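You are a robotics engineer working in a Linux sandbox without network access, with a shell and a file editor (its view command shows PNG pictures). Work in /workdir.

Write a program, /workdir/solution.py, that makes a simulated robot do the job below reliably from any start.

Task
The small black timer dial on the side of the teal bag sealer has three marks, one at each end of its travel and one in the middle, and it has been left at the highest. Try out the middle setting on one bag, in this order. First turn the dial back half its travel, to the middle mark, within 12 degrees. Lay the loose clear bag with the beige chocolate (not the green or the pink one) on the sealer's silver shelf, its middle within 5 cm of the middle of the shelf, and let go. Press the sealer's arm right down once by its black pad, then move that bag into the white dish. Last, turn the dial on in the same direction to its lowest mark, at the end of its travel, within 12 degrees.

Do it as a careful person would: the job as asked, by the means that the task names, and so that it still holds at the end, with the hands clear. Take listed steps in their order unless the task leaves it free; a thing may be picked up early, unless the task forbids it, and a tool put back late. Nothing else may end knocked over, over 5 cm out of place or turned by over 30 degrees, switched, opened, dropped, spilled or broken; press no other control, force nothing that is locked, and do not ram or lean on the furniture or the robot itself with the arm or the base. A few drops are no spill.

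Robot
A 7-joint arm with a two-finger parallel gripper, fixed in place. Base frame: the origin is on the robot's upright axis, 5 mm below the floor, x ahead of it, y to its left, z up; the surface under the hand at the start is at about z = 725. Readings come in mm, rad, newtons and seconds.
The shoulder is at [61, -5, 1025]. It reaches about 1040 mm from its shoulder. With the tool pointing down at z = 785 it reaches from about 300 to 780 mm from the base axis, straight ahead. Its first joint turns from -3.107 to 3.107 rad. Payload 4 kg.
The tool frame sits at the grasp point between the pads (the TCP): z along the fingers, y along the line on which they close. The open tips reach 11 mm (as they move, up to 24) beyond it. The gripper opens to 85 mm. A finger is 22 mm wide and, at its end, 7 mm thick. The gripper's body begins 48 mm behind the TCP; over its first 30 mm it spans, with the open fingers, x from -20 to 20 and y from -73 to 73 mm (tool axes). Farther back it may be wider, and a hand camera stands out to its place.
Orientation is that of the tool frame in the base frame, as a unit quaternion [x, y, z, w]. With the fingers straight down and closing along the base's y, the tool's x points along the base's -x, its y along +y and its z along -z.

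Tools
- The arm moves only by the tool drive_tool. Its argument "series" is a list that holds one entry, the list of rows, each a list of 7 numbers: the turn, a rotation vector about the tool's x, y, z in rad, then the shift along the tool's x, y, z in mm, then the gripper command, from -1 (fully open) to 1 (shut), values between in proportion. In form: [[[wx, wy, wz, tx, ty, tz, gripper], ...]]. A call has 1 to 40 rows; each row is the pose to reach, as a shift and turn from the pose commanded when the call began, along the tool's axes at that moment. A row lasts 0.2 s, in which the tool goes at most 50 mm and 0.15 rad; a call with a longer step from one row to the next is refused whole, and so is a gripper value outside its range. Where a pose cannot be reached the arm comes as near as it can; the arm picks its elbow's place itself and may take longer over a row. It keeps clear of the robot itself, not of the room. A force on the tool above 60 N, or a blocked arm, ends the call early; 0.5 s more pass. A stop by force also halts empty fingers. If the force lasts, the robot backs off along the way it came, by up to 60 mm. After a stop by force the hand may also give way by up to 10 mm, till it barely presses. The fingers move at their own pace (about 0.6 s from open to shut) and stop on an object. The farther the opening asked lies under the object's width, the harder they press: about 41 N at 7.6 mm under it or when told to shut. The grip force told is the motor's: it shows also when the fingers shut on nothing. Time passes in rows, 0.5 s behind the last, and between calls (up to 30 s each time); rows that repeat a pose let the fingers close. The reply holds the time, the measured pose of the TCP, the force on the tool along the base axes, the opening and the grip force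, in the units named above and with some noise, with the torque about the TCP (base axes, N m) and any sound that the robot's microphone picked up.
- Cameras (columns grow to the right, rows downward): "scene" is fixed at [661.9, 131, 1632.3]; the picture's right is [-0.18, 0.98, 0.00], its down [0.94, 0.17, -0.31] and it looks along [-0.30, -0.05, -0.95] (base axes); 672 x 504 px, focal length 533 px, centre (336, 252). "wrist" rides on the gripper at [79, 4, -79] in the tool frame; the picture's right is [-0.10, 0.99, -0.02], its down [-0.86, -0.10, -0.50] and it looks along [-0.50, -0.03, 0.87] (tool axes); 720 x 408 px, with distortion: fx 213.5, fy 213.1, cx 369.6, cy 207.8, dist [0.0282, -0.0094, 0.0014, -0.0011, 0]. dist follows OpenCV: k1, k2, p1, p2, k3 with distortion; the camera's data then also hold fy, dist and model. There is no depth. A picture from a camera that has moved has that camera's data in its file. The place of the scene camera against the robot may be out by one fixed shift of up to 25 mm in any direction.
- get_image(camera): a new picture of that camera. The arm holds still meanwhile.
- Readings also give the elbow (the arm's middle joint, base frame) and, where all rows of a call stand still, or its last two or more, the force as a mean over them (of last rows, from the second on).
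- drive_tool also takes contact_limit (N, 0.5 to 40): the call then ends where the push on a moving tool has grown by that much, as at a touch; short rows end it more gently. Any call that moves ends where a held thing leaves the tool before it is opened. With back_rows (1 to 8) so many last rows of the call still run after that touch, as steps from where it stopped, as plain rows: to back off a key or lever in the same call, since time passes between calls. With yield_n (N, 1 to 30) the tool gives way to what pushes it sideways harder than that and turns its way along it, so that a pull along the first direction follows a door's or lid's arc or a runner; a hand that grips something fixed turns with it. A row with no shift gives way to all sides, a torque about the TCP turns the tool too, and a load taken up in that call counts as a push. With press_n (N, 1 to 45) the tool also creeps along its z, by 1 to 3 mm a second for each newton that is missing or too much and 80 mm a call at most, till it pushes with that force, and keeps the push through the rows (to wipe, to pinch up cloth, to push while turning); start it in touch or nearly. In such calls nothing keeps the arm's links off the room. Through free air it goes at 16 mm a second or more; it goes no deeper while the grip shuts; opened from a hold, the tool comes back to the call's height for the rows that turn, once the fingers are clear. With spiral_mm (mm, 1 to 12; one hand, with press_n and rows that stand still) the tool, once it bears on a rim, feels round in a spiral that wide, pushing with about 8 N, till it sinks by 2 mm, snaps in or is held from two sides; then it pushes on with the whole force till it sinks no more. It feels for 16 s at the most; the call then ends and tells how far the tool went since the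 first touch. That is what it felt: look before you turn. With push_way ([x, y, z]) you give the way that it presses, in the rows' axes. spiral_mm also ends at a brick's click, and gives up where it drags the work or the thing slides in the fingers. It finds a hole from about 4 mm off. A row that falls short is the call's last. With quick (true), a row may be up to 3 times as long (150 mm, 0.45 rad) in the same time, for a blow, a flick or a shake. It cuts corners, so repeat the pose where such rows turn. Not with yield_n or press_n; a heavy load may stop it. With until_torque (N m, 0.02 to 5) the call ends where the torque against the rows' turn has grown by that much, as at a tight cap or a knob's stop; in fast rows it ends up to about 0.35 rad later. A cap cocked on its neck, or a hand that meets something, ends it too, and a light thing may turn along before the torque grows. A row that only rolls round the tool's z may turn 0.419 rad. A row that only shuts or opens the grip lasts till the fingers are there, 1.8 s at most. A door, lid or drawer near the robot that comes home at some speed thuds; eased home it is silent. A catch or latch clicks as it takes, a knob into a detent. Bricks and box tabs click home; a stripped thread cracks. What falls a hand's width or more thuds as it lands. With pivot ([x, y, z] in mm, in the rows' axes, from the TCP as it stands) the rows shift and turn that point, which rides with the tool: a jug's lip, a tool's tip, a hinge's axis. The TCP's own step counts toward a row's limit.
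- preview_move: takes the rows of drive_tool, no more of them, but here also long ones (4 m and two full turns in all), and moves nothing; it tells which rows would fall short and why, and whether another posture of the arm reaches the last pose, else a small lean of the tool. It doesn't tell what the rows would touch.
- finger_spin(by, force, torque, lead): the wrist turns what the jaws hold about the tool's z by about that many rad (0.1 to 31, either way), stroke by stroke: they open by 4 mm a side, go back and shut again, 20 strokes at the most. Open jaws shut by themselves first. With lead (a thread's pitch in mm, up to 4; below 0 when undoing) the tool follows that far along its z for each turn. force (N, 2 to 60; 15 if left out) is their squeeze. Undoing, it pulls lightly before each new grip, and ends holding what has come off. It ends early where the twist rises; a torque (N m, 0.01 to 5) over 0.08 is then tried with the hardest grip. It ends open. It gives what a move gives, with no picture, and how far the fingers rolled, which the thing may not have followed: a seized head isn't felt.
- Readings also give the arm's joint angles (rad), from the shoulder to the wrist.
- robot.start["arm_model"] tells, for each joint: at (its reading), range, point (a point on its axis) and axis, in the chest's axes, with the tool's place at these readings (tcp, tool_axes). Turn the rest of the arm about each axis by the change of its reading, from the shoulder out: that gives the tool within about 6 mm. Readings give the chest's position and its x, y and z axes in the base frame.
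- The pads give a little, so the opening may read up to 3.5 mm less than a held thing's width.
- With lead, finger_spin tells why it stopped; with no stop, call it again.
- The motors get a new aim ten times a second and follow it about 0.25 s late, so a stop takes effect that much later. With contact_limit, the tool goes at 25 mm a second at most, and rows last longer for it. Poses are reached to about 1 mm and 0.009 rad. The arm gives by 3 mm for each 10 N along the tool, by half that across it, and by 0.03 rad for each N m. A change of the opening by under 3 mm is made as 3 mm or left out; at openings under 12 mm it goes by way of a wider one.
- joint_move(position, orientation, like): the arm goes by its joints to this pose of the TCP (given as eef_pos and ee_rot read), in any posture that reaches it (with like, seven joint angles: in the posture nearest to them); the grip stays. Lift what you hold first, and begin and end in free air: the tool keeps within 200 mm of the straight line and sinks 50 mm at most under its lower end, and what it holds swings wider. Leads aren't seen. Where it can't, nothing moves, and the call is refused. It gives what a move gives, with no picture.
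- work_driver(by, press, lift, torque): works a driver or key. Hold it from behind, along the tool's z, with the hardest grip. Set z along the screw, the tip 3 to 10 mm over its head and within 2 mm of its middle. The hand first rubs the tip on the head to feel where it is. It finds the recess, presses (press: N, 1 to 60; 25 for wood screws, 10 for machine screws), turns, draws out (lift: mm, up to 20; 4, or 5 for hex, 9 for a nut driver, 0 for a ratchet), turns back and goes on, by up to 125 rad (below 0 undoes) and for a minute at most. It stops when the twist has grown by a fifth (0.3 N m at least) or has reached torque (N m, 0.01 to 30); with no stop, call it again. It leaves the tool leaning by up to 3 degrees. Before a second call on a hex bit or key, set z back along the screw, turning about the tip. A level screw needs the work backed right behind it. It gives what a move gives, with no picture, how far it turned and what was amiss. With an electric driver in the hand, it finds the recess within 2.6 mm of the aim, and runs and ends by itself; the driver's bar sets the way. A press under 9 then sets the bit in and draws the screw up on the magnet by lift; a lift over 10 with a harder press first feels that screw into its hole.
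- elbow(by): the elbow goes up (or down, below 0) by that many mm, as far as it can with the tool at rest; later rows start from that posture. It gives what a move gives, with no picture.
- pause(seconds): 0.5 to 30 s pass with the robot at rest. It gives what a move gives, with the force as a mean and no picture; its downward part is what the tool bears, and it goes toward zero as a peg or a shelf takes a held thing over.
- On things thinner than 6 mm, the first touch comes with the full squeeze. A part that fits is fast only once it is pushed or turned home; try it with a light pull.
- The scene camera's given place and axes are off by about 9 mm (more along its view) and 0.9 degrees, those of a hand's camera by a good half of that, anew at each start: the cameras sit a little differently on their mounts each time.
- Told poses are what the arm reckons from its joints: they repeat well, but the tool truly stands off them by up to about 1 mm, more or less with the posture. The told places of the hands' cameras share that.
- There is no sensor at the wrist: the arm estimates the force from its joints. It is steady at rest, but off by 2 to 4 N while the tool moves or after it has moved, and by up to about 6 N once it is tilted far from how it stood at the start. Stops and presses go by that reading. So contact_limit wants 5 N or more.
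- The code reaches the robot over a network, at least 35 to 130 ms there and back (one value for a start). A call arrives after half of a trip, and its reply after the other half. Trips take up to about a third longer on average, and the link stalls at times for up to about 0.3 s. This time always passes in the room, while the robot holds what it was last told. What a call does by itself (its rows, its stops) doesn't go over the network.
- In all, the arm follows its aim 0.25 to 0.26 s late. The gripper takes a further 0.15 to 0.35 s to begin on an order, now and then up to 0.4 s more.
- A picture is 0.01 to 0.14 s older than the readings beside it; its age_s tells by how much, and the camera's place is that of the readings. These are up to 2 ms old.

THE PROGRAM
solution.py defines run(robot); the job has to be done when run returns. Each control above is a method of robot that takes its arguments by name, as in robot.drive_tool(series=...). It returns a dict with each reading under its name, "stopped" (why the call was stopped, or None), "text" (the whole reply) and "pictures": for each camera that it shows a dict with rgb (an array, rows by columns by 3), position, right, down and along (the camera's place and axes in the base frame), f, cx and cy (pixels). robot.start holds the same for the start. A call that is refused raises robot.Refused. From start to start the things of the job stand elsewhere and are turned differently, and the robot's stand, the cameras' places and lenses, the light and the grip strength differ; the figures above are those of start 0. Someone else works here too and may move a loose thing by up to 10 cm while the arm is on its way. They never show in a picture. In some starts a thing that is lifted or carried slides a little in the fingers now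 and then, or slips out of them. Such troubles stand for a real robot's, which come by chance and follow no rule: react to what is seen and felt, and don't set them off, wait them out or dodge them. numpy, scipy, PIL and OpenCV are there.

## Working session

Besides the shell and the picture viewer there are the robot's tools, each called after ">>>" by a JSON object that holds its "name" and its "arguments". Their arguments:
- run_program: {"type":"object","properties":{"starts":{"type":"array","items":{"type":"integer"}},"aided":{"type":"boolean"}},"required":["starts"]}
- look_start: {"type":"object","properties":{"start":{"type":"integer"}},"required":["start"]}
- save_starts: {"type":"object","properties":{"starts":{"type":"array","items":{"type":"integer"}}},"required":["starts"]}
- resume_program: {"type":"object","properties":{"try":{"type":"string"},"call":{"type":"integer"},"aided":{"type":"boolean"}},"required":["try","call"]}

Start 0 reads:
time: 0.0
eef_pos: [448.6, -101.9, 1087.2]
ee_rot: [0.001, 1.0, -0.001, 0.0]
force: [0.0, 0.0, 0.0]
torque: [0.0, 0.0, 0.0]
gripper_width: 85.3
finger_force: 0.1
joint angles: [0.187, 0.227, 0.578, 1.497, -0.122, 1.454, -2.749]
elbow: [158.1, 12.0, 1434.1]
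chest position: [-0.0, -0.0, 1024.6]
chest axes: [[1.0, 0.0001, 0.0], [-0.0001, 1.0, 0.0], [0.0, 0.0, 1.0]]
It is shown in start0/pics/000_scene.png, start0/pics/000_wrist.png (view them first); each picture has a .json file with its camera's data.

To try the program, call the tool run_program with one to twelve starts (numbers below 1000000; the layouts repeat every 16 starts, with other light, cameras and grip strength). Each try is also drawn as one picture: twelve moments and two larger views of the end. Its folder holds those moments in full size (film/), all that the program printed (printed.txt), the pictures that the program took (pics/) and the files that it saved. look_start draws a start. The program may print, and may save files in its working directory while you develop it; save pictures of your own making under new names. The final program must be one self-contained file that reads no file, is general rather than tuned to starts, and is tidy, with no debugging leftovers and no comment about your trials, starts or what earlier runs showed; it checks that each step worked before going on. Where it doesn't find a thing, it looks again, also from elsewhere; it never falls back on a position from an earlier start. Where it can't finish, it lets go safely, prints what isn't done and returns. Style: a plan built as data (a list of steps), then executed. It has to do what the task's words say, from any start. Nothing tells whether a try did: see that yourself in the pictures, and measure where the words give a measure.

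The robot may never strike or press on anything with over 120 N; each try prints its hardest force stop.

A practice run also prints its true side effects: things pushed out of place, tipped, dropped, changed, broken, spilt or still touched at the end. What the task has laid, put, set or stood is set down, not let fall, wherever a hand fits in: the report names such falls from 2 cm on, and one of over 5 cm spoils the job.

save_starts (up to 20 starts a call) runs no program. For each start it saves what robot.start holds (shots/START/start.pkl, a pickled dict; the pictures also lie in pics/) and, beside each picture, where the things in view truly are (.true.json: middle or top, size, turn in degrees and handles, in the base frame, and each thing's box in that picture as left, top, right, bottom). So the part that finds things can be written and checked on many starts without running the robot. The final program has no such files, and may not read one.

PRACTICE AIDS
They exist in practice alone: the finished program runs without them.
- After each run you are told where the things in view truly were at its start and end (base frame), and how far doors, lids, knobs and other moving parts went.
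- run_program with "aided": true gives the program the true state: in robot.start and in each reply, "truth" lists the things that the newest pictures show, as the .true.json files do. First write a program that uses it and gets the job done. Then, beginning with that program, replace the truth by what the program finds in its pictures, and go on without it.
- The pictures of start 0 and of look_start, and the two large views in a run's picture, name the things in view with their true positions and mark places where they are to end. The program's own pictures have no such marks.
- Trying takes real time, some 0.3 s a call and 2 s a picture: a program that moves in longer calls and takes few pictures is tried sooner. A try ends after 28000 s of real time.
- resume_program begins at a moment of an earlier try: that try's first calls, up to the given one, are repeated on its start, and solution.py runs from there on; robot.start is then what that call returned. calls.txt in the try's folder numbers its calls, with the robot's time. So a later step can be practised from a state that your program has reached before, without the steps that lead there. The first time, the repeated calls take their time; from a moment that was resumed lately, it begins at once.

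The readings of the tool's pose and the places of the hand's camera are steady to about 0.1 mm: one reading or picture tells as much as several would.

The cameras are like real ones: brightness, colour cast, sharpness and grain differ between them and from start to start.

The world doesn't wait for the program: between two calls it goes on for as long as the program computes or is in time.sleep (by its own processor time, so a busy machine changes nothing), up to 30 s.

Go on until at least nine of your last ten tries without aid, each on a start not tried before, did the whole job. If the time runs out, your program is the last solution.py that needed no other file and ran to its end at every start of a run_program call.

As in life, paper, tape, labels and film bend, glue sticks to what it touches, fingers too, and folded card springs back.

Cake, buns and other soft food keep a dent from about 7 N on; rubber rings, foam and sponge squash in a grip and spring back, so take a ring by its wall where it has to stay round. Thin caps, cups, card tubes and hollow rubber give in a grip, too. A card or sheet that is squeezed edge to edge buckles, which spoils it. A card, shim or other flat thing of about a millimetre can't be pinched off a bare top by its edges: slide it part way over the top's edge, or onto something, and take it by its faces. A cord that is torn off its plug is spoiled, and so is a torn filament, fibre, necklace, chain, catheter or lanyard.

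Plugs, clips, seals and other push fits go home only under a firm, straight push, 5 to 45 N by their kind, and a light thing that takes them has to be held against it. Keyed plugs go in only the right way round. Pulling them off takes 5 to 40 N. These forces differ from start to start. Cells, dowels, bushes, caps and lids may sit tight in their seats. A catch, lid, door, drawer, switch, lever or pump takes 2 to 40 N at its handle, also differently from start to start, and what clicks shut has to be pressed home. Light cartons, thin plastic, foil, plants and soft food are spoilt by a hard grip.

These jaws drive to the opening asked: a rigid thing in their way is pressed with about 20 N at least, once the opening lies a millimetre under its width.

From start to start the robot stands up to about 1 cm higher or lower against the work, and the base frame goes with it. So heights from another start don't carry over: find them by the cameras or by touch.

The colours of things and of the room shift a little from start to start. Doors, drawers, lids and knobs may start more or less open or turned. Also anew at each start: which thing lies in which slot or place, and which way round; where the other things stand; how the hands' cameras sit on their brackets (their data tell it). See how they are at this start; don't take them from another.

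```bash
cd /workdir; ls -laR . | head -50; cat start0/pics/*.json; nproc; python3 -c "import cv2, numpy, scipy; print(cv2.__version__, numpy.__version__, scipy.__version__)"
```

```text
.:
total 16
drwxr-xr-x  4 agent agent 4096 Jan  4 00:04 .
drwxr-xr-x 22 root  root  4096 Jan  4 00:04 ..
drwxr-xr-x  2 agent agent 4096 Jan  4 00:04 pics
drwxr-xr-x  3 agent agent 4096 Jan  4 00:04 start0

./pics:
total 8
drwxr-xr-x 2 agent agent 4096 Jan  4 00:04 .
drwxr-xr-x 4 agent agent 4096 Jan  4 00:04 ..

./start0:
total 12
drwxr-xr-x 3 agent agent 4096 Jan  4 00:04 .
drwxr-xr-x 4 agent agent 4096 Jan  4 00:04 ..
drwxr-xr-x 2 agent agent 4096 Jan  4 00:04 pics

./start0/pics:
total 924
drwxr-xr-x 2 agent agent   4096 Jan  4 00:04 .
drwxr-xr-x 3 agent agent   4096 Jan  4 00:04 ..
-rw-r--r-- 1 agent agent    195 Jan  1  1970 000_scene.json
-rw-r--r-- 1 agent agent 565662 Jan  1  1970 000_scene.png
-rw-r--r-- 1 agent agent    276 Jan  1  1970 000_wrist.json
-rw-r--r-- 1 agent agent 358381 Jan  1  1970 000_wrist.png
{"position": [661.9, 131.0, 1632.3], "right": [-0.1762, 0.9843, 0.0], "down": [0.9368, 0.1677, -0.307], "along": [-0.3022, -0.0541, -0.9517], "f": 533.4, "cx": 336.0, "cy": 252.0, "age_s": 0.078}{"position": [368.3, -97.8, 1166.4], "right": [0.1009, 0.9946, 0.0231], "down": [0.8625, -0.0991, 0.4963], "along": [0.4959, -0.0302, -0.8679], "f": 213.5, "cx": 369.6, "cy": 207.8, "fy": 213.1, "dist": [0.0282, -0.0094, 0.0014, -0.0011, 0], "model": "radial", "age_s": 0.045}2
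4.12.0 2.3.5 1.16.1
```

View /workdir/start0/pics/000_scene.png

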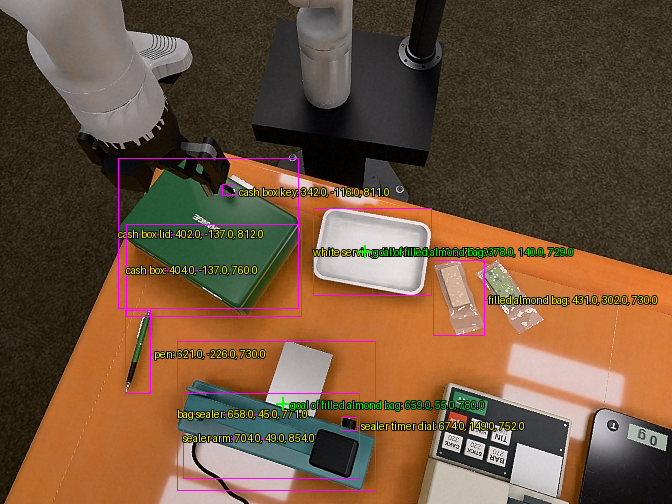

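View /workdir/start0/pics/000_wrist.png

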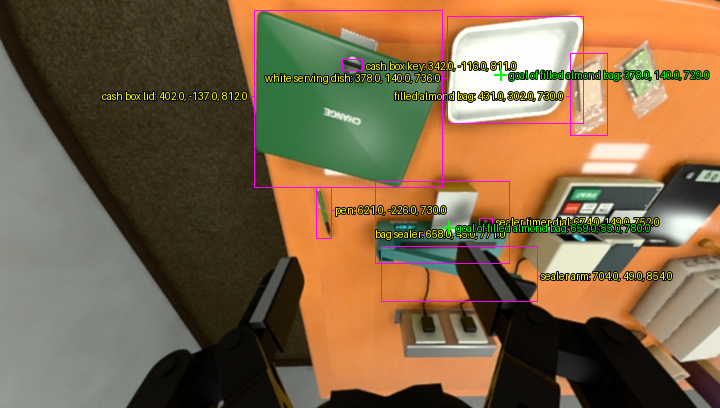

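>>> {"name": "save_starts", "arguments": {"starts": [0,1,2,3,4,5,6,7,8,9,10,11,12,13,14,15]}}

```text
shots/0: start.pkl, pics/000_scene.true.json, pics/000_wrist.true.json
shots/1: start.pkl, pics/000_scene.true.json, pics/000_wrist.true.json
shots/2: start.pkl, pics/000_scene.true.json, pics/000_wrist.true.json
shots/3: start.pkl, pics/000_scene.true.json, pics/000_wrist.true.json
shots/4: start.pkl, pics/000_scene.true.json, pics/000_wrist.true.json
shots/5: start.pkl, pics/000_scene.true.json, pics/000_wrist.true.json
shots/6: start.pkl, pics/000_scene.true.json, pics/000_wrist.true.json
shots/7: start.pkl, pics/000_scene.true.json, pics/000_wrist.true.json
shots/8: start.pkl, pics/000_scene.true.json, pics/000_wrist.true.json
shots/9: start.pkl, pics/000_scene.true.json, pics/000_wrist.true.json
shots/10: start.pkl, pics/000_scene.true.json, pics/000_wrist.true.json
shots/11: start.pkl, pics/000_scene.true.json, pics/000_wrist.true.json
shots/12: start.pkl, pics/000_scene.true.json, pics/000_wrist.true.json
shots/13: start.pkl, pics/000_scene.true.json, pics/000_wrist.true.json
shots/14: start.pkl, pics/000_scene.true.json, pics/000_wrist.true.json
shots/15: start.pkl, pics/000_scene.true.json, pics/000_wrist.true.json
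```

```bash
cd /workdir; ls -R shots/0; cat shots/0/pics/000_scene.true.json; echo; cat shots/0/pics/000_wrist.true.json; python3 -c "
import pickle
d=pickle.load(open('shots/0/start.pkl','rb'))
for k,v in d.items():
    if k=='pictures':
        for c,p in v.items():
            print(c,{a:(b.shape if a=='rgb' else b) for a,b in p.items()})
    else: print(k,':',v)
"
```

```text
shots/0:
pics
start.pkl

shots/0/pics:
000_scene.json
000_scene.png
000_scene.true.json
000_wrist.json
000_wrist.png
000_wrist.true.json
{"time_s": 0.0, "things": [{"name": "sealer timer dial", "centre": [674.0, 149.0, 752.0], "handles": [[673.0, 149.0, 752.0]], "moves": "turns", "axis": [0.99, -0.12, 0.0], "pivot": [681.0, 148.0, 752.0], "now": 50.0, "shut_open": [-50.0, 50.0], "box": [341, 417, 357, 430]}, {"name": "filled almond bag", "centre": [431.0, 302.0, 730.0], "size": [50.0, 128.0, 8.0], "yaw": -65.0, "tilt": 0, "foot_top_z": [725.0, 734.0], "box": [433, 260, 484, 335]}, {"name": "sealer shelf", "top": [659.0, 55.0, 780.0], "size": [64.0, 128.0], "yaw": -97.0}, {"name": "sealer arm", "centre": [704.0, 49.0, 854.0], "handles": [[714.0, 131.0, 908.0]], "moves": "turns", "axis": [-0.99, 0.12, 0.0], "pivot": [688.0, -89.0, 801.0], "now": -20.0, "shut_open": [-20.0, 0.0], "box": [183, 393, 359, 478]}, {"name": "white dish", "top": [378.0, 140.0, 729.0], "size": [112.0, 172.0], "yaw": 179.0}, {"name": "cash box lid", "centre": [402.0, -137.0, 812.0], "handles": [[315.0, -102.0, 799.0]], "moves": "turns", "axis": [0.37, 0.93, 0.0], "pivot": [488.0, -171.0, 795.0], "now": -0.0, "shut_open": [0.0, 110.0], "box": [118, 158, 298, 308]}, {"name": "cash box key", "centre": [342.0, -116.0, 811.0], "handles": [[343.0, -113.0, 834.0]], "moves": "turns", "axis": [0.0, 0.0, -1.0], "pivot": [343.0, -113.0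, 815.0], "now": 0.0, "shut_open": [90.0, 0.0], "box": [222, 184, 235, 195]}, {"name": "cash box", "centre": [404.0, -137.0, 760.0], "size": [250.0, 180.0, 70.0], "yaw": -112.0, "tilt": 0, "foot_top_z": [725.0, 795.0], "box": [126, 224, 301, 316]}, {"name": "pen", "centre": [621.0, -226.0, 730.0], "size": [142.0, 12.0, 10.0], "yaw": 1.0, "tilt": 0, "foot_top_z": [725.0, 735.0], "box": [125, 310, 150, 393]}, {"name": "white serving dish", "centre": [378.0, 140.0, 736.0], "size": [130.0, 190.0, 22.0], "yaw": 179.0, "tilt": 0, "foot_top_z": [725.0, 747.0], "box": [313, 208, 431, 295]}, {"name": "bag sealer", "centre": [658.0, 45.0, 771.0], "size": [300.0, 180.0, 92.0], "yaw": -97.0, "tilt": 0, "foot_top_z": [725.0, 817.0], "box": [177, 341, 375, 490]}]}
{"time_s": 0.0, "things": [{"name": "sealer timer dial", "centre": [674.0, 149.0, 752.0], "handles": [[673.0, 149.0, 752.0]], "moves": "turns", "axis": [0.99, -0.12, 0.0], "pivot": [681.0, 148.0, 752.0], "now": 50.0, "shut_open": [-50.0, 50.0], "box": [479, 218, 492, 228]}, {"name": "filled almond bag", "centre": [431.0, 302.0, 730.0], "size": [50.0, 128.0, 8.0], "yaw": -65.0, "tilt": 0, "foot_top_z": [725.0, 734.0], "box": [570, 53, 607, 135]}, {"name": "sealer shelf", "top": [659.0, 55.0, 780.0], "size": [64.0, 128.0], "yaw": -97.0}, {"name": "sealer arm", "centre": [704.0, 49.0, 854.0], "handles": [[714.0, 131.0, 908.0]], "moves": "turns", "axis": [-0.99, 0.12, 0.0], "pivot": [688.0, -89.0, 801.0], "now": -20.0, "shut_open": [-20.0, 0.0], "box": [381, 246, 537, 301]}, {"name": "white dish", "top": [378.0, 140.0, 729.0], "size": [112.0, 172.0], "yaw": 179.0}, {"name": "cash box lid", "centre": [402.0, -137.0, 812.0], "handles": [[315.0, -102.0, 799.0]], "moves": "turns", "axis": [0.37, 0.93, 0.0], "pivot": [488.0, -171.0,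 795.0], "now": -0.0, "shut_open": [0.0, 110.0], "box": [254, 10, 442, 187]}, {"name": "cash box key", "centre": [342.0, -116.0, 811.0], "handles": [[343.0, -113.0, 834.0]], "moves": "turns", "axis": [0.0, 0.0, -1.0], "pivot": [343.0, -113.0, 815.0], "now": 0.0, "shut_open": [90.0, 0.0], "box": [342, 59, 362, 70]}, {"name": "cash box", "centre": [404.0, -137.0, 760.0], "size": [250.0, 180.0, 70.0], "yaw": -112.0, "tilt": 0, "foot_top_z": [725.0, 795.0]}, {"name": "pen", "centre": [621.0, -226.0, 730.0], "size": [142.0, 12.0, 10.0], "yaw": 1.0, "tilt": 0, "foot_top_z": [725.0, 735.0], "box": [316, 187, 331, 238]}, {"name": "white serving dish", "centre": [378.0, 140.0, 736.0], "size": [130.0, 190.0, 22.0], "yaw": 179.0, "tilt": 0, "foot_top_z": [725.0, 747.0], "box": [447, 16, 583, 123]}, {"name": "bag sealer", "centre": [658.0, 45.0, 771.0], "size": [300.0, 180.0, 92.0], "yaw": -97.0, "tilt": 0, "foot_top_z": [725.0, 817.0], "box": [375, 181, 509, 263]}]}stopped : None
text : time: 0.0
eef_pos: [448.6, -101.9, 1087.2]
ee_rot: [0.001, 1.0, -0.001, 0.0]
force: [0.0, 0.0, 0.0]
torque: [0.0, 0.0, 0.0]
gripper_width: 85.3
finger_force: 0.1
joint angles: [0.187, 0.227, 0.578, 1.497, -0.122, 1.454, -2.749]
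elbow: [158.1, 12.0, 1434.1]
chest position: [-0.0, -0.0, 1024.6]
chest axes: [[1.0, 0.0001, 0.0], [-0.0001, 1.0, 0.0], [0.0, 0.0, 1.0]]
time : 0.0
eef_pos : [448.6, -101.9, 1087.2]
ee_rot : [0.001, 1.0, -0.001, 0.0]
force : [0.0, 0.0, 0.0]
torque : [0.0, 0.0, 0.0]
gripper_width : 85.3
finger_force : 0.1
joint angles : [0.187, 0.227, 0.578, 1.497, -0.122, 1.454, -2.749]
elbow : [158.1, 12.0, 1434.1]
chest position : [-0.0, -0.0, 1024.6]
chest axes : [[1.0, 0.0001, 0.0], [-0.0001, 1.0, 0.0], [0.0, 0.0, 1.0]]
scene {'position': array([ 661.9,  131. , 1632.3]), 'right': array([-0.1762,  0.9843,  0.    ]), 'down': array([ 0.9368,  0.1677, -0.307 ]), 'along': array([-0.3022, -0.0541, -0.9517]), 'f': 533.4, 'cx': 336.0, 'cy': 252.0, 'age_s': 0.078, 'rgb': (504, 672, 3)}
wrist {'position': array([ 368.3,  -97.8, 1166.4]), 'right': array([0.1009, 0.9946, 0.0231]), 'down': array([ 0.8625, -0.0991,  0.4963]), 'along': array([ 0.4959, -0.0302, -0.8679]), 'f': 213.5, 'cx': 369.6, 'cy': 207.8, 'fy': 213.1, 'dist': array([ 0.0282, -0.0094,  0.0014, -0.0011,  0.    ]), 'model': 'radial', 'age_s': 0.045, 'rgb': (408, 720, 3)}
arm_model : {'at': [0.18727, 0.22742, 0.5784, 1.49697, -0.12305, 1.45421, -2.74907], 'range': [[-3.05433, 3.05433], [-2.19911, 2.19911], [-3.05433, 3.05433], [0.03491, 2.53073], [-3.05433, 3.05433], [-2.04204, 2.04204], [-3.05433, 3.05433]], 'point': [[60.0, 0.0, -128.4], [61.0, -5.3, 0.0], [108.8, -2.7, 205.0], [157.7, 12.0, 409.1], [351.2, -61.5, 384.1], [448.5, -101.7, 371.8], [448.4, -101.8, 204.3]], 'axis': [[0.0, 0.0, 1.0], [-0.1862, 0.9825, 0.0], [-0.2215, -0.042, -0.9743], [0.3673, 0.9219, -0.1232], [-0.9172, 0.381, 0.1164], [0.3834, 0.9236, -0.0014], [0.0005, 0.0013, 1.0]], 'slides': [False, False, False, False, False, False, False], 'tcp': [448.4, -102.0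, 62.3], 'tool_axes': [[-1.0, 0.001, 0.0005], [0.001, 1.0, -0.0013], [-0.0005, -0.0013, -1.0]]}
```

```bash
cd /workdir; mkdir -p dev; python3 -c "
import cv2, numpy as np
for g in range(4):
    ims=[cv2.imread(f'shots/{i}/pics/000_scene.png') for i in range(4*g,4*g+4)]
    cv2.imwrite(f'dev/scene{g}.png',np.vstack([np.hstack(ims[:2]),np.hstack(ims[2:])]))
    ims=[cv2.imread(f'shots/{i}/pics/000_wrist.png') for i in range(4*g,4*g+4)]
    cv2.imwrite(f'dev/wrist{g}.png',np.vstack([np.hstack(ims[:2]),np.hstack(ims[2:])]))
"
```

```text
(no output)
```

View /workdir/dev/scene0.png

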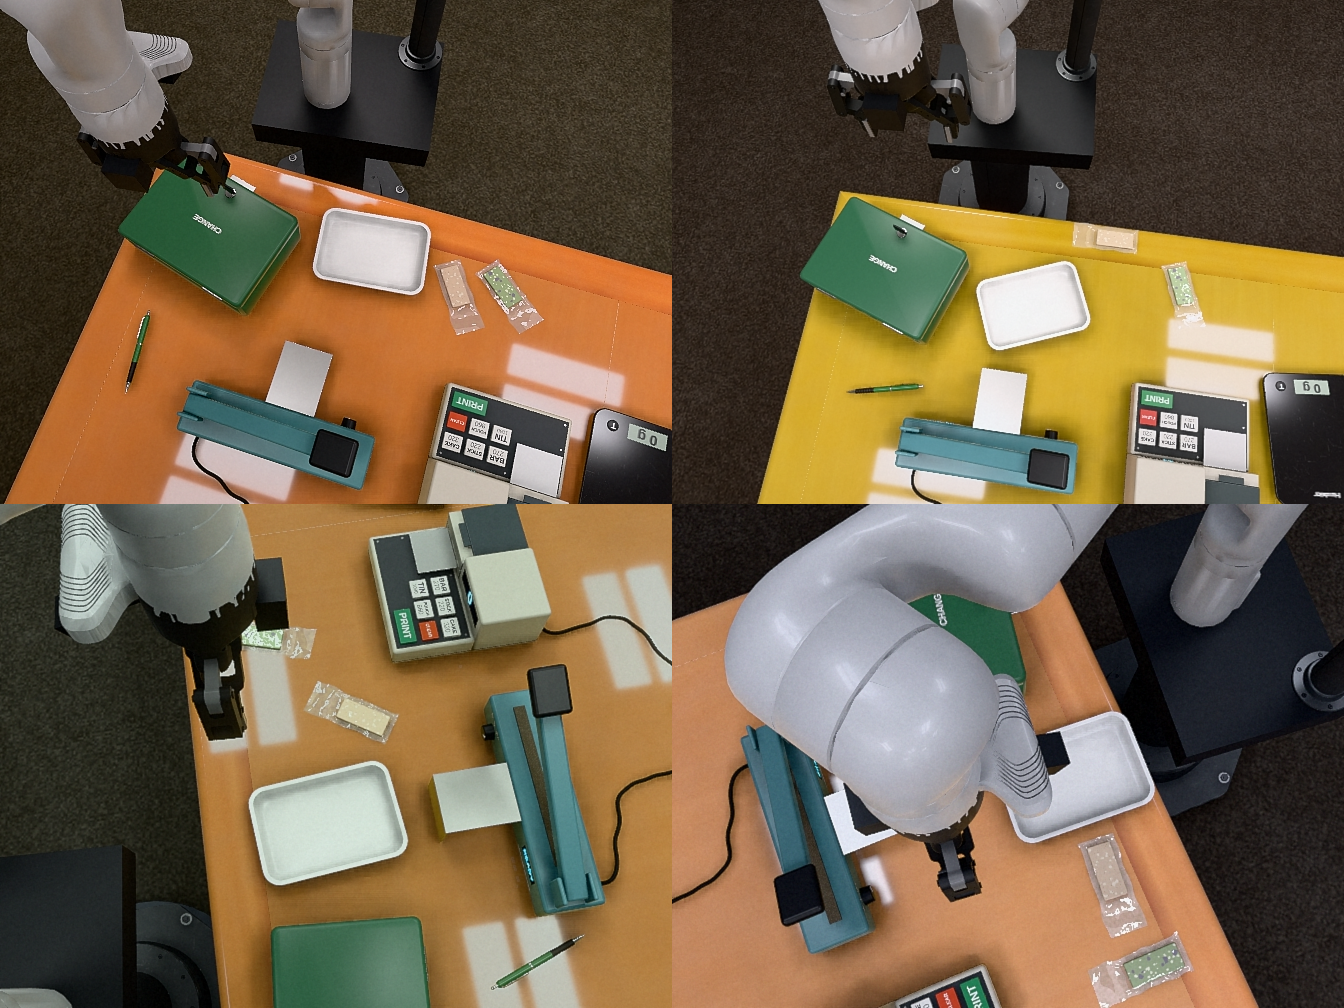

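View /workdir/dev/scene1.png

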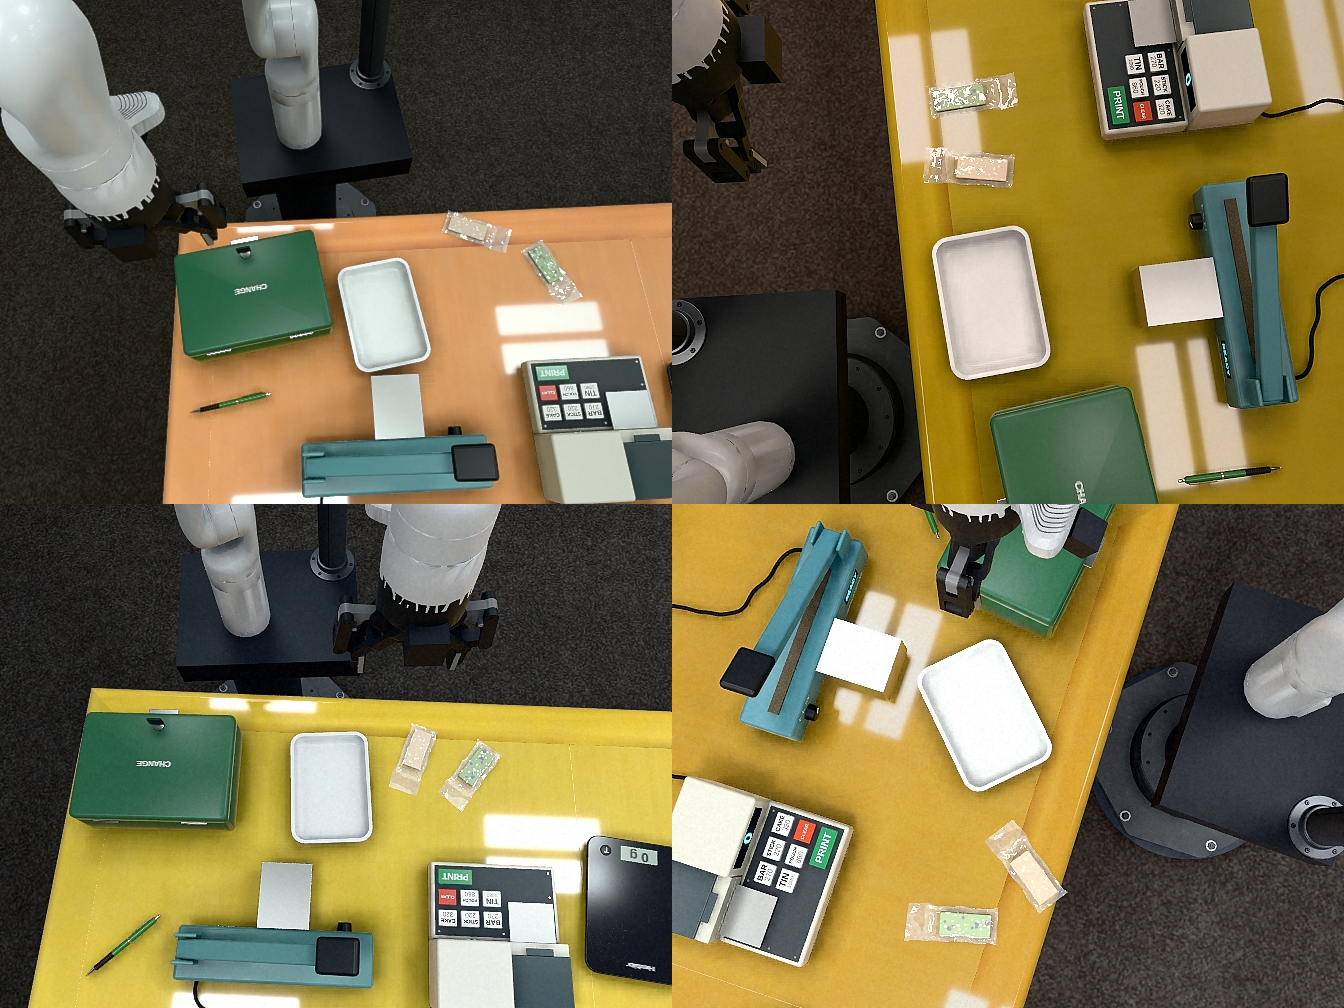

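View /workdir/dev/scene2.png

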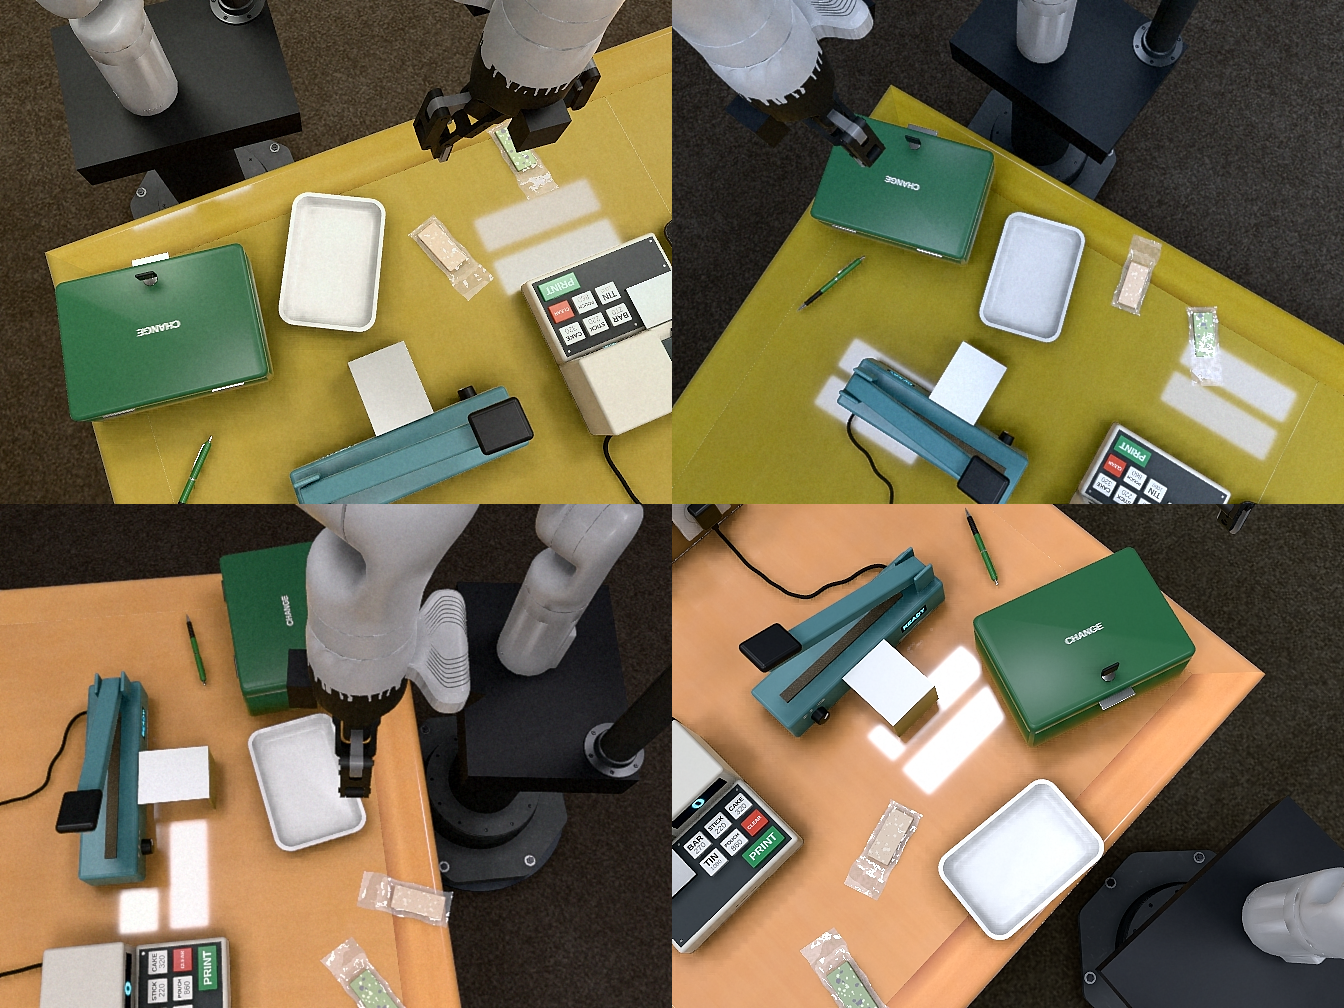

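View /workdir/dev/scene3.png

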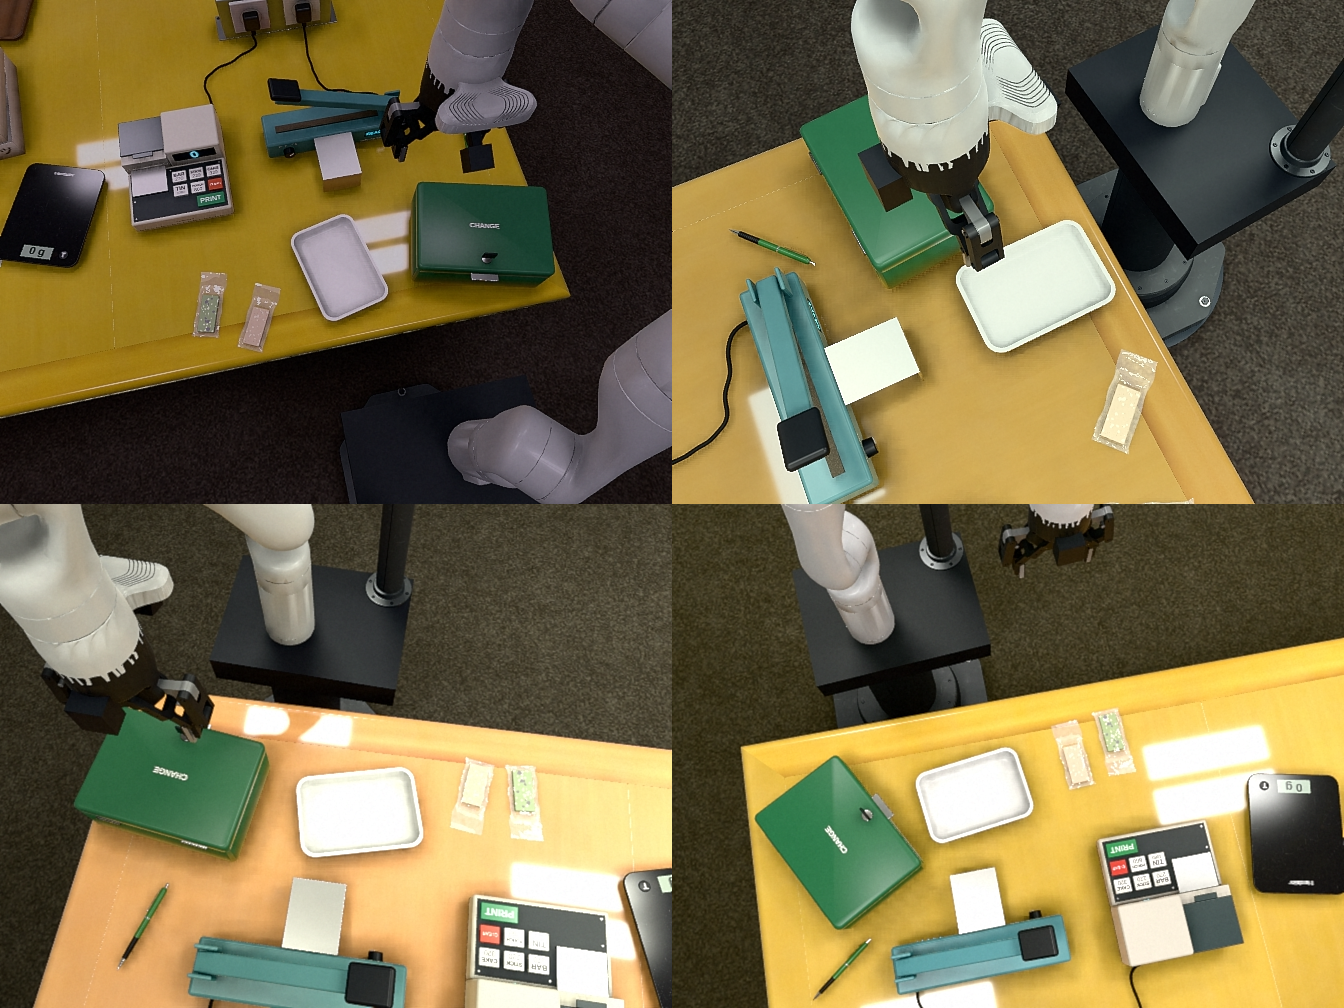

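View /workdir/dev/wrist0.png

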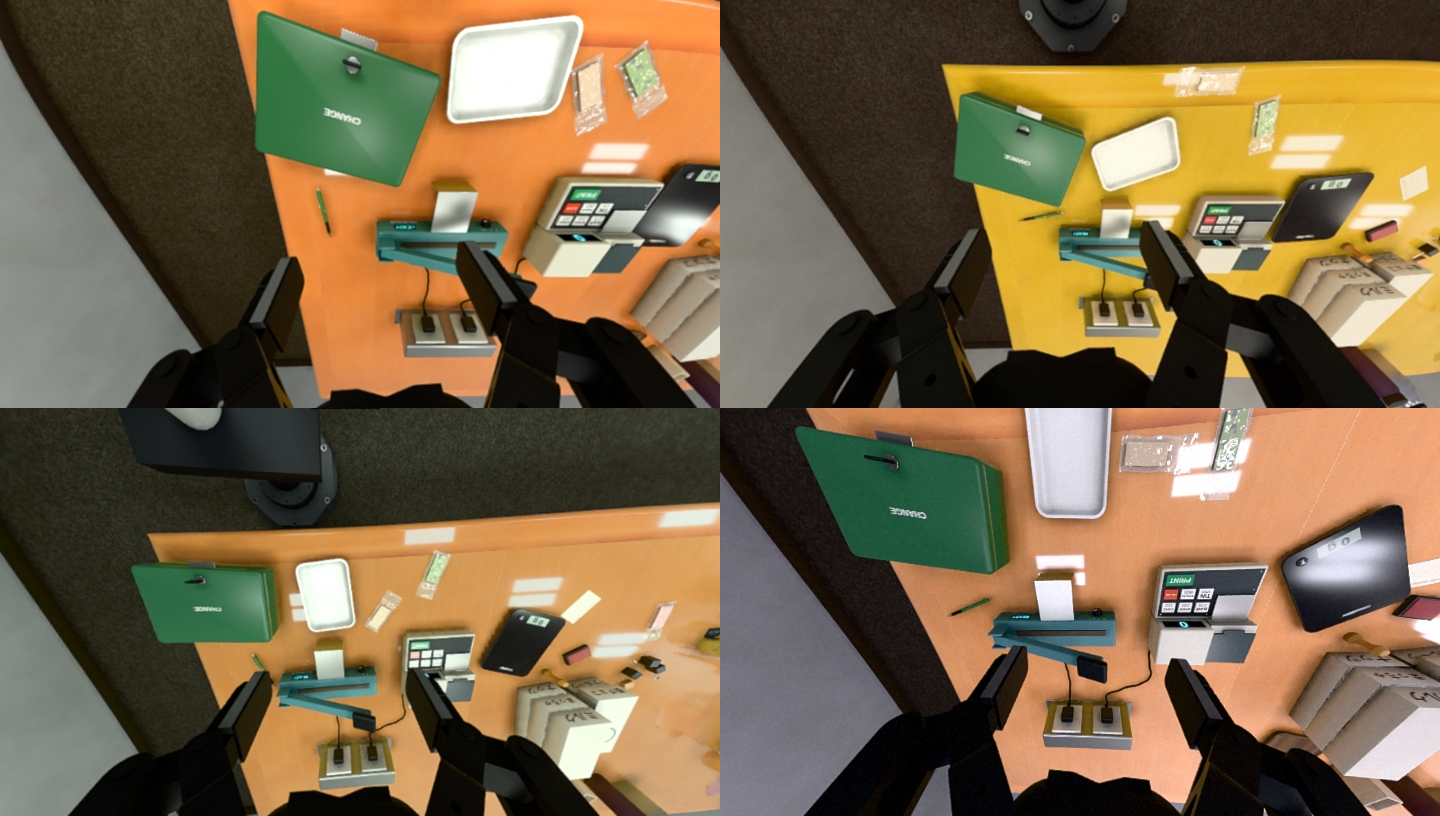

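```bash
cd /workdir; python3 -c "
import json,pickle
for i in range(16):
    d=pickle.load(open(f'shots/{i}/start.pkl','rb'))
    T={}
    for c in ('scene','wrist'):
        for t in json.load(open(f'shots/{i}/pics/000_{c}.true.json'))['things']: T[t['name']]=t
    print(i,'eef',d['eef_pos'],d['ee_rot'],d['joint angles'], 'chest',d['chest position'], 'sc',d['pictures']['scene']['position'],d['pictures']['scene']['f'])
    for n in ['sealer timer dial','sealer arm']:
        t=T.get(n); 
        if t: print('   ',n,t['centre'],t['handles'],t['axis'],t['pivot'],t['now'],t['shut_open'])
    s=''
    for n in ['bag sealer','sealer shelf','filled almond bag','white serving dish']:
        t=T.get(n)
        if t: s+=f'   {n[:8]} {t.get(\"centre\",t.get(\"top\"))} {t[\"size\"]} {t[\"yaw\"]}'
    print(s.replace('.0',''))
    print('    others',[n for n in T if n not in ['sealer timer dial','sealer arm','bag sealer','sealer shelf','filled almond bag','white serving dish','cash box','cash box lid','cash box key','pen','white dish']])
" | sed 's/\.0\([],]\)/\1/g'
```

```text
0 eef [448.6, -101.9, 1087.2] [0.001, 1, -0.001, 0] [0.187, 0.227, 0.578, 1.497, -0.122, 1.454, -2.749] chest [-0, -0, 1024.6] sc [ 661.9  131.  1632.3] 533.4
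    sealer timer dial [674, 149, 752] [[673, 149, 752]] [0.99, -0.12, 0] [681, 148, 752] 50.0 [-50, 50]
    sealer arm [704, 49, 854] [[714, 131, 908]] [-0.99, 0.12, 0] [688, -89, 801] -20.0 [-20, 0]
   bag seal [658, 45, 771] [300, 180, 92] -97   sealer s [659, 55, 780] [64, 128] -97   filled a [431, 302, 730] [50, 128, 8] -65   white se [378, 140, 736] [130, 190, 22] 179
    others []
1 eef [372.9, -54, 1157.3] [-0.001, 1, 0, 0.001] [-2.176, -0.492, -1.232, 1.471, -0.48, 1.817, -2.281] chest [-0.1, 0, 1024.7] sc [ 687.   105.7 1695.7] 509.1
    sealer timer dial [712, 162, 748] [[711, 162, 748]] [1, -0.06, 0] [719, 162, 748] 50.0 [-50, 50]
    sealer arm [749, 65, 850] [[753, 147, 903]] [-1, 0.06, 0] [741, -75, 797] -20.0 [-20, 0]
   sealer s [703, 68, 776] [64, 128] -93   filled a [335, 249, 725] [50, 128, 8] 177
    others []
2 eef [367.7, 256, 1143.2] [0.001, 1, -0.001, 0] [0.682, 0.208, -0.012, 1.312, 0.003, 1.623, 2.445] chest [0.1, -0, 1024.7] sc [ 430.1   20.  1619.8] 692.4
    sealer timer dial [670, 322, 738] [[668, 322, 738]] [1, 0.06, 0] [676, 323, 738] 50.0 [-50, 50]
    sealer arm [717, 230, 840] [[712, 312, 894]] [-1, -0.06, 0] [726, 90, 787] -20.0 [-20, 0]
   sealer s [671, 227, 766] [64, 128] -86   filled a [485, 381, 716] [50, 128, 8] 59   white se [436, 221, 722] [130, 190, 22] -82
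    others []
3 eef [478.4, 257.9, 1093] [0, 1, 0.001, 0] [0.38, 0.452, -0.293, 1.141, 0.126, 1.562, 2.494] chest [-0, -0.1, 1024.8] sc [ 433.1  368.  1673.6] 692.4
    sealer timer dial [621, 270, 751] [[620, 270, 751]] [1, 0.09, 0] [628, 270, 751] 50.0 [-50, 50]
    sealer arm [671, 179, 852] [[664, 261, 906]] [-1, -0.09, 0] [684, 40, 800] -20.0 [-20, 0]
   bag seal [628, 165, 770] [300, 180, 92] -85   sealer s [626, 175, 779] [64, 128] -85   filled a [313, 348, 728] [50, 128, 8] 1   white se [319, 196, 735] [130, 190, 22] -88
    others ['print key', 'clear key', 'cake key', 'pouch key', 'stick key', 'tin key', 'bar key', 'till']
4 eef [425.7, -174, 1111.8] [0, 1, 0, 0] [-0.038, 0.227, 0.538, 1.414, -0.115, 1.532, -2.573] chest [-0, -0.1, 1024.9] sc [ 648.   -12.7 1639.1] 506.6
    sealer timer dial [681, 173, 738] [[680, 173, 738]] [0.99, -0.12, 0] [688, 172, 738] 50.0 [-50, 50]
    sealer arm [712, 73, 840] [[721, 155, 894]] [-0.99, 0.12, 0] [695, -66, 787] -20.0 [-20, 0]
   sealer s [666, 79, 766] [64, 128] -97   filled a [330, 310, 716] [50, 128, 8] -30
    others []
5 eef [189.6, 324.8, 1131.6] [0, 1, 0, 0] [1.148, 0.086, -0.042, 1.494, 0.003, 1.56, 1.95] chest [-0.1, 0, 1024.8] sc [ 405.7  109.  1677.7] 683.5
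    sealer timer dial [662, 280, 753] [[661, 280, 753]] [1, 0.07, 0] [669, 280, 753] 50.0 [-50, 50]
    sealer arm [711, 187, 854] [[705, 270, 908]] [-1, -0.07, 0] [720, 48, 802] -20.0 [-20, 0]
   sealer s [665, 185, 781] [64, 128] -86   filled a [353, 381, 730] [50, 128, 8] 82
    others []
6 eef [399.8, 226.5, 1183.4] [0, 1, 0, 0] [0.415, 0.251, -0.244, 1.134, 0.061, 1.763, 2.501] chest [0, -0.1, 1025] sc [ 666.3  134.  1687.8] 569.7
    sealer timer dial [642, 162, 756] [[641, 162, 756]] [1, -0.08, 0] [649, 161, 756] 50.0 [-50, 50]
    sealer arm [676, 63, 857] [[683, 145, 911]] [-1, 0.08, 0] [664, -76, 805] -20.0 [-20, 0]
   sealer s [630, 68, 784] [64, 128] -95   filled a [359, 299, 733] [50, 128, 8] -114
    others []
7 eef [449.4, 99.4, 1120.2] [0, 1, -0.001, 0.001] [-0.508, 0.403, -1.169, 1.36, 0.372, 1.613, 2.529] chest [-0, -0.1, 1024.7] sc [ 355.2  324.7 1708.3] 692.4
    sealer timer dial [669, 260, 744] [[668, 260, 744]] [1, 0.03, 0] [676, 261, 744] 50.0 [-50, 50]
    sealer arm [714, 166, 846] [[711, 249, 900]] [-1, -0.03, 0] [719, 27, 793] -20.0 [-20, 0]
   sealer s [668, 165, 772] [64, 128] -88   filled a [309, 361, 722] [50, 128, 8] -124   white se [439, 178, 728] [130, 190, 22] -134
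    others []
8 eef [414.7, 350.6, 1085.9] [0, 1, 0, -0.001] [0.764, 0.456, -0.019, 1.14, 0.007, 1.548, 2.36] chest [-0, 0, 1024.7] sc [ 620.8  157.7 1613. ] 634.2
    sealer timer dial [630, 323, 753] [[629, 323, 753]] [1, 0.1, 0] [637, 324, 753] 50.0 [-50, 50]
    sealer arm [681, 232, 855] [[673, 314, 908]] [-1, -0.1, 0] [695, 94, 802] -20.0 [-20, 0]
   bag seal [638, 218, 772] [300, 180, 92] -84   sealer s [636, 228, 781] [64, 128] -84   filled a [441, 368, 730] [50, 128, 8] -66   white se [403, 201, 737] [130, 190, 22] 68
    others ['print key', 'clear key', 'pouch key', 'cake key', 'stick key', 'tin key', 'filled matcha bag', 'bar key', 'till']
9 eef [459.8, -3.4, 1110] [0.001, 1, 0, 0] [0.932, 0.6, 1.703, 1.45, -0.604, 1.745, -2.463] chest [-0, -0.1, 1024.9] sc [ 546.9  280.4 1655.2] 543.3
    sealer timer dial [641, 360, 754] [[640, 360, 754]] [0.99, 0.11, 0] [648, 361, 754] 50.0 [-50, 50]
    sealer arm [693, 269, 856] [[684, 351, 910]] [-0.99, -0.11, 0] [708, 131, 803] -20.0 [-20, 0]
   sealer s [647, 265, 782] [64, 128] -84   filled a [303, 378, 732] [50, 128, 8] 106
    others []
10 eef [338.8, 311.5, 1094.2] [0, 1, 0, 0] [0.813, 0.253, -0.031, 1.41, 0.009, 1.478, 2.297] chest [-0.1, -0, 1024.7] sc [ 336.8  555.8 1639. ] 647.2
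    sealer timer dial [620, 333, 737] [[619, 333, 737]] [0.99, 0.12, 0] [627, 334, 737] 50.0 [-50, 50]
    sealer arm [673, 243, 839] [[664, 325, 893]] [-0.99, -0.12, 0] [690, 105, 786] -20.0 [-20, 0]
   sealer s [628, 238, 765] [64, 128] -83   filled a [256, 393, 714] [50, 128, 8] -103   white se [402, 224, 721] [130, 190, 22] -161
    others ['print key', 'filled matcha bag', 'clear key']
11 eef [402.1, -137.3, 1145.3] [0, 1, -0.001, 0] [0.23, 0.14, 0.738, 1.421, -0.093, 1.616, -2.642] chest [0.2, -0.1, 1024.8] sc [ 267.9  275.4 1671.6] 692.4
    sealer timer dial [666, 277, 748] [[664, 277, 748]] [0.99, 0.1, 0] [672, 278, 748] 50.0 [-50, 50]
    sealer arm [717, 187, 849] [[709, 269, 903]] [-0.99, -0.1, 0] [731, 48, 797] -20.0 [-20, 0]
   sealer s [671, 182, 776] [64, 128] -84   filled a [469, 328, 725] [50, 128, 8] 22
    others []
12 eef [435.4, 46, 1137] [0.001, 1, 0.002, 0] [-0.775, 0.445, -1.424, 1.372, 0.442, 1.686, 2.562] chest [0.1, -0.1, 1025] sc [ 142.9  234.8 1665.1] 494.7
    sealer timer dial [698, 220, 755] [[697, 220, 755]] [1, 0.01, 0] [705, 220, 755] 50.0 [-50, 50]
    sealer arm [742, 125, 857] [[740, 208, 911]] [-1, -0.01, 0] [744, -14, 804] -20.0 [-20, 0]
   sealer s [696, 125, 783] [64, 128] -89   filled a [365, 335, 733] [50, 128, 8] -115   white se [433, 166, 739] [130, 190, 22] -77
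    others []
13 eef [498.4, 162.2, 1106.1] [0, 1, 0, 0] [-0.093, 0.471, -0.777, 1.183, 0.325, 1.607, 2.525] chest [-0, 0.1, 1024.8] sc [ 560.8  405.4 1635.8] 692.4
    sealer timer dial [683, 234, 745] [[681, 234, 745]] [1, -0.09, 0] [689, 234, 745] 50.0 [-50, 50]
    sealer arm [716, 135, 846] [[723, 218, 900]] [-1, 0.09, 0] [703, -4, 794] -20.0 [-20, 0]
   bag seal [670, 130, 764] [300, 180, 92] -95   sealer s [670, 140, 773] [64, 128] -95   filled a [368, 344, 722] [50, 128, 8] 128   white se [391, 151, 729] [130, 190, 22] -94
    others ['print key', 'clear key']
14 eef [456.8, -30.7, 1104.1] [-0.001, 1, 0, 0] [2.131, -0.668, 1.435, 1.471, 0.672, 1.733, 2.538] chest [-0, 0.2, 1024.7] sc [ 684.2  208.5 1602.4] 560.2
    sealer timer dial [616, 250, 752] [[615, 250, 752]] [1, 0.05, 0] [623, 250, 752] 50.0 [-50, 50]
    sealer arm [663, 156, 853] [[659, 239, 907]] [-1, -0.05, 0] [669, 17, 801] -20.0 [-20, 0]
   bag seal [618, 145, 771] [300, 180, 92] -87   sealer s [617, 155, 780] [64, 128] -87   filled a [333, 372, 729] [50, 128, 8] -96   white se [400, 188, 736] [130, 190, 22] -164
    others []
15 eef [237.6, 292, 1163] [0, 1, 0.001, 0.001] [1.014, 0.066, -0.007, 1.415, 0, 1.658, 2.121] chest [0, -0, 1024.8] sc [ 685.8   88.4 2030. ] 692.4
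    sealer timer dial [683, 163, 757] [[682, 163, 757]] [1, -0.07, 0] [690, 162, 757] 50.0 [-50, 50]
    sealer arm [718, 65, 859] [[724, 147, 912]] [-1, 0.07, 0] [708, -75, 806] -20.0 [-20, 0]
   sealer s [672, 68, 785] [64, 128] -94   filled a [416, 311, 734] [50, 128, 8] 89
    others []
```

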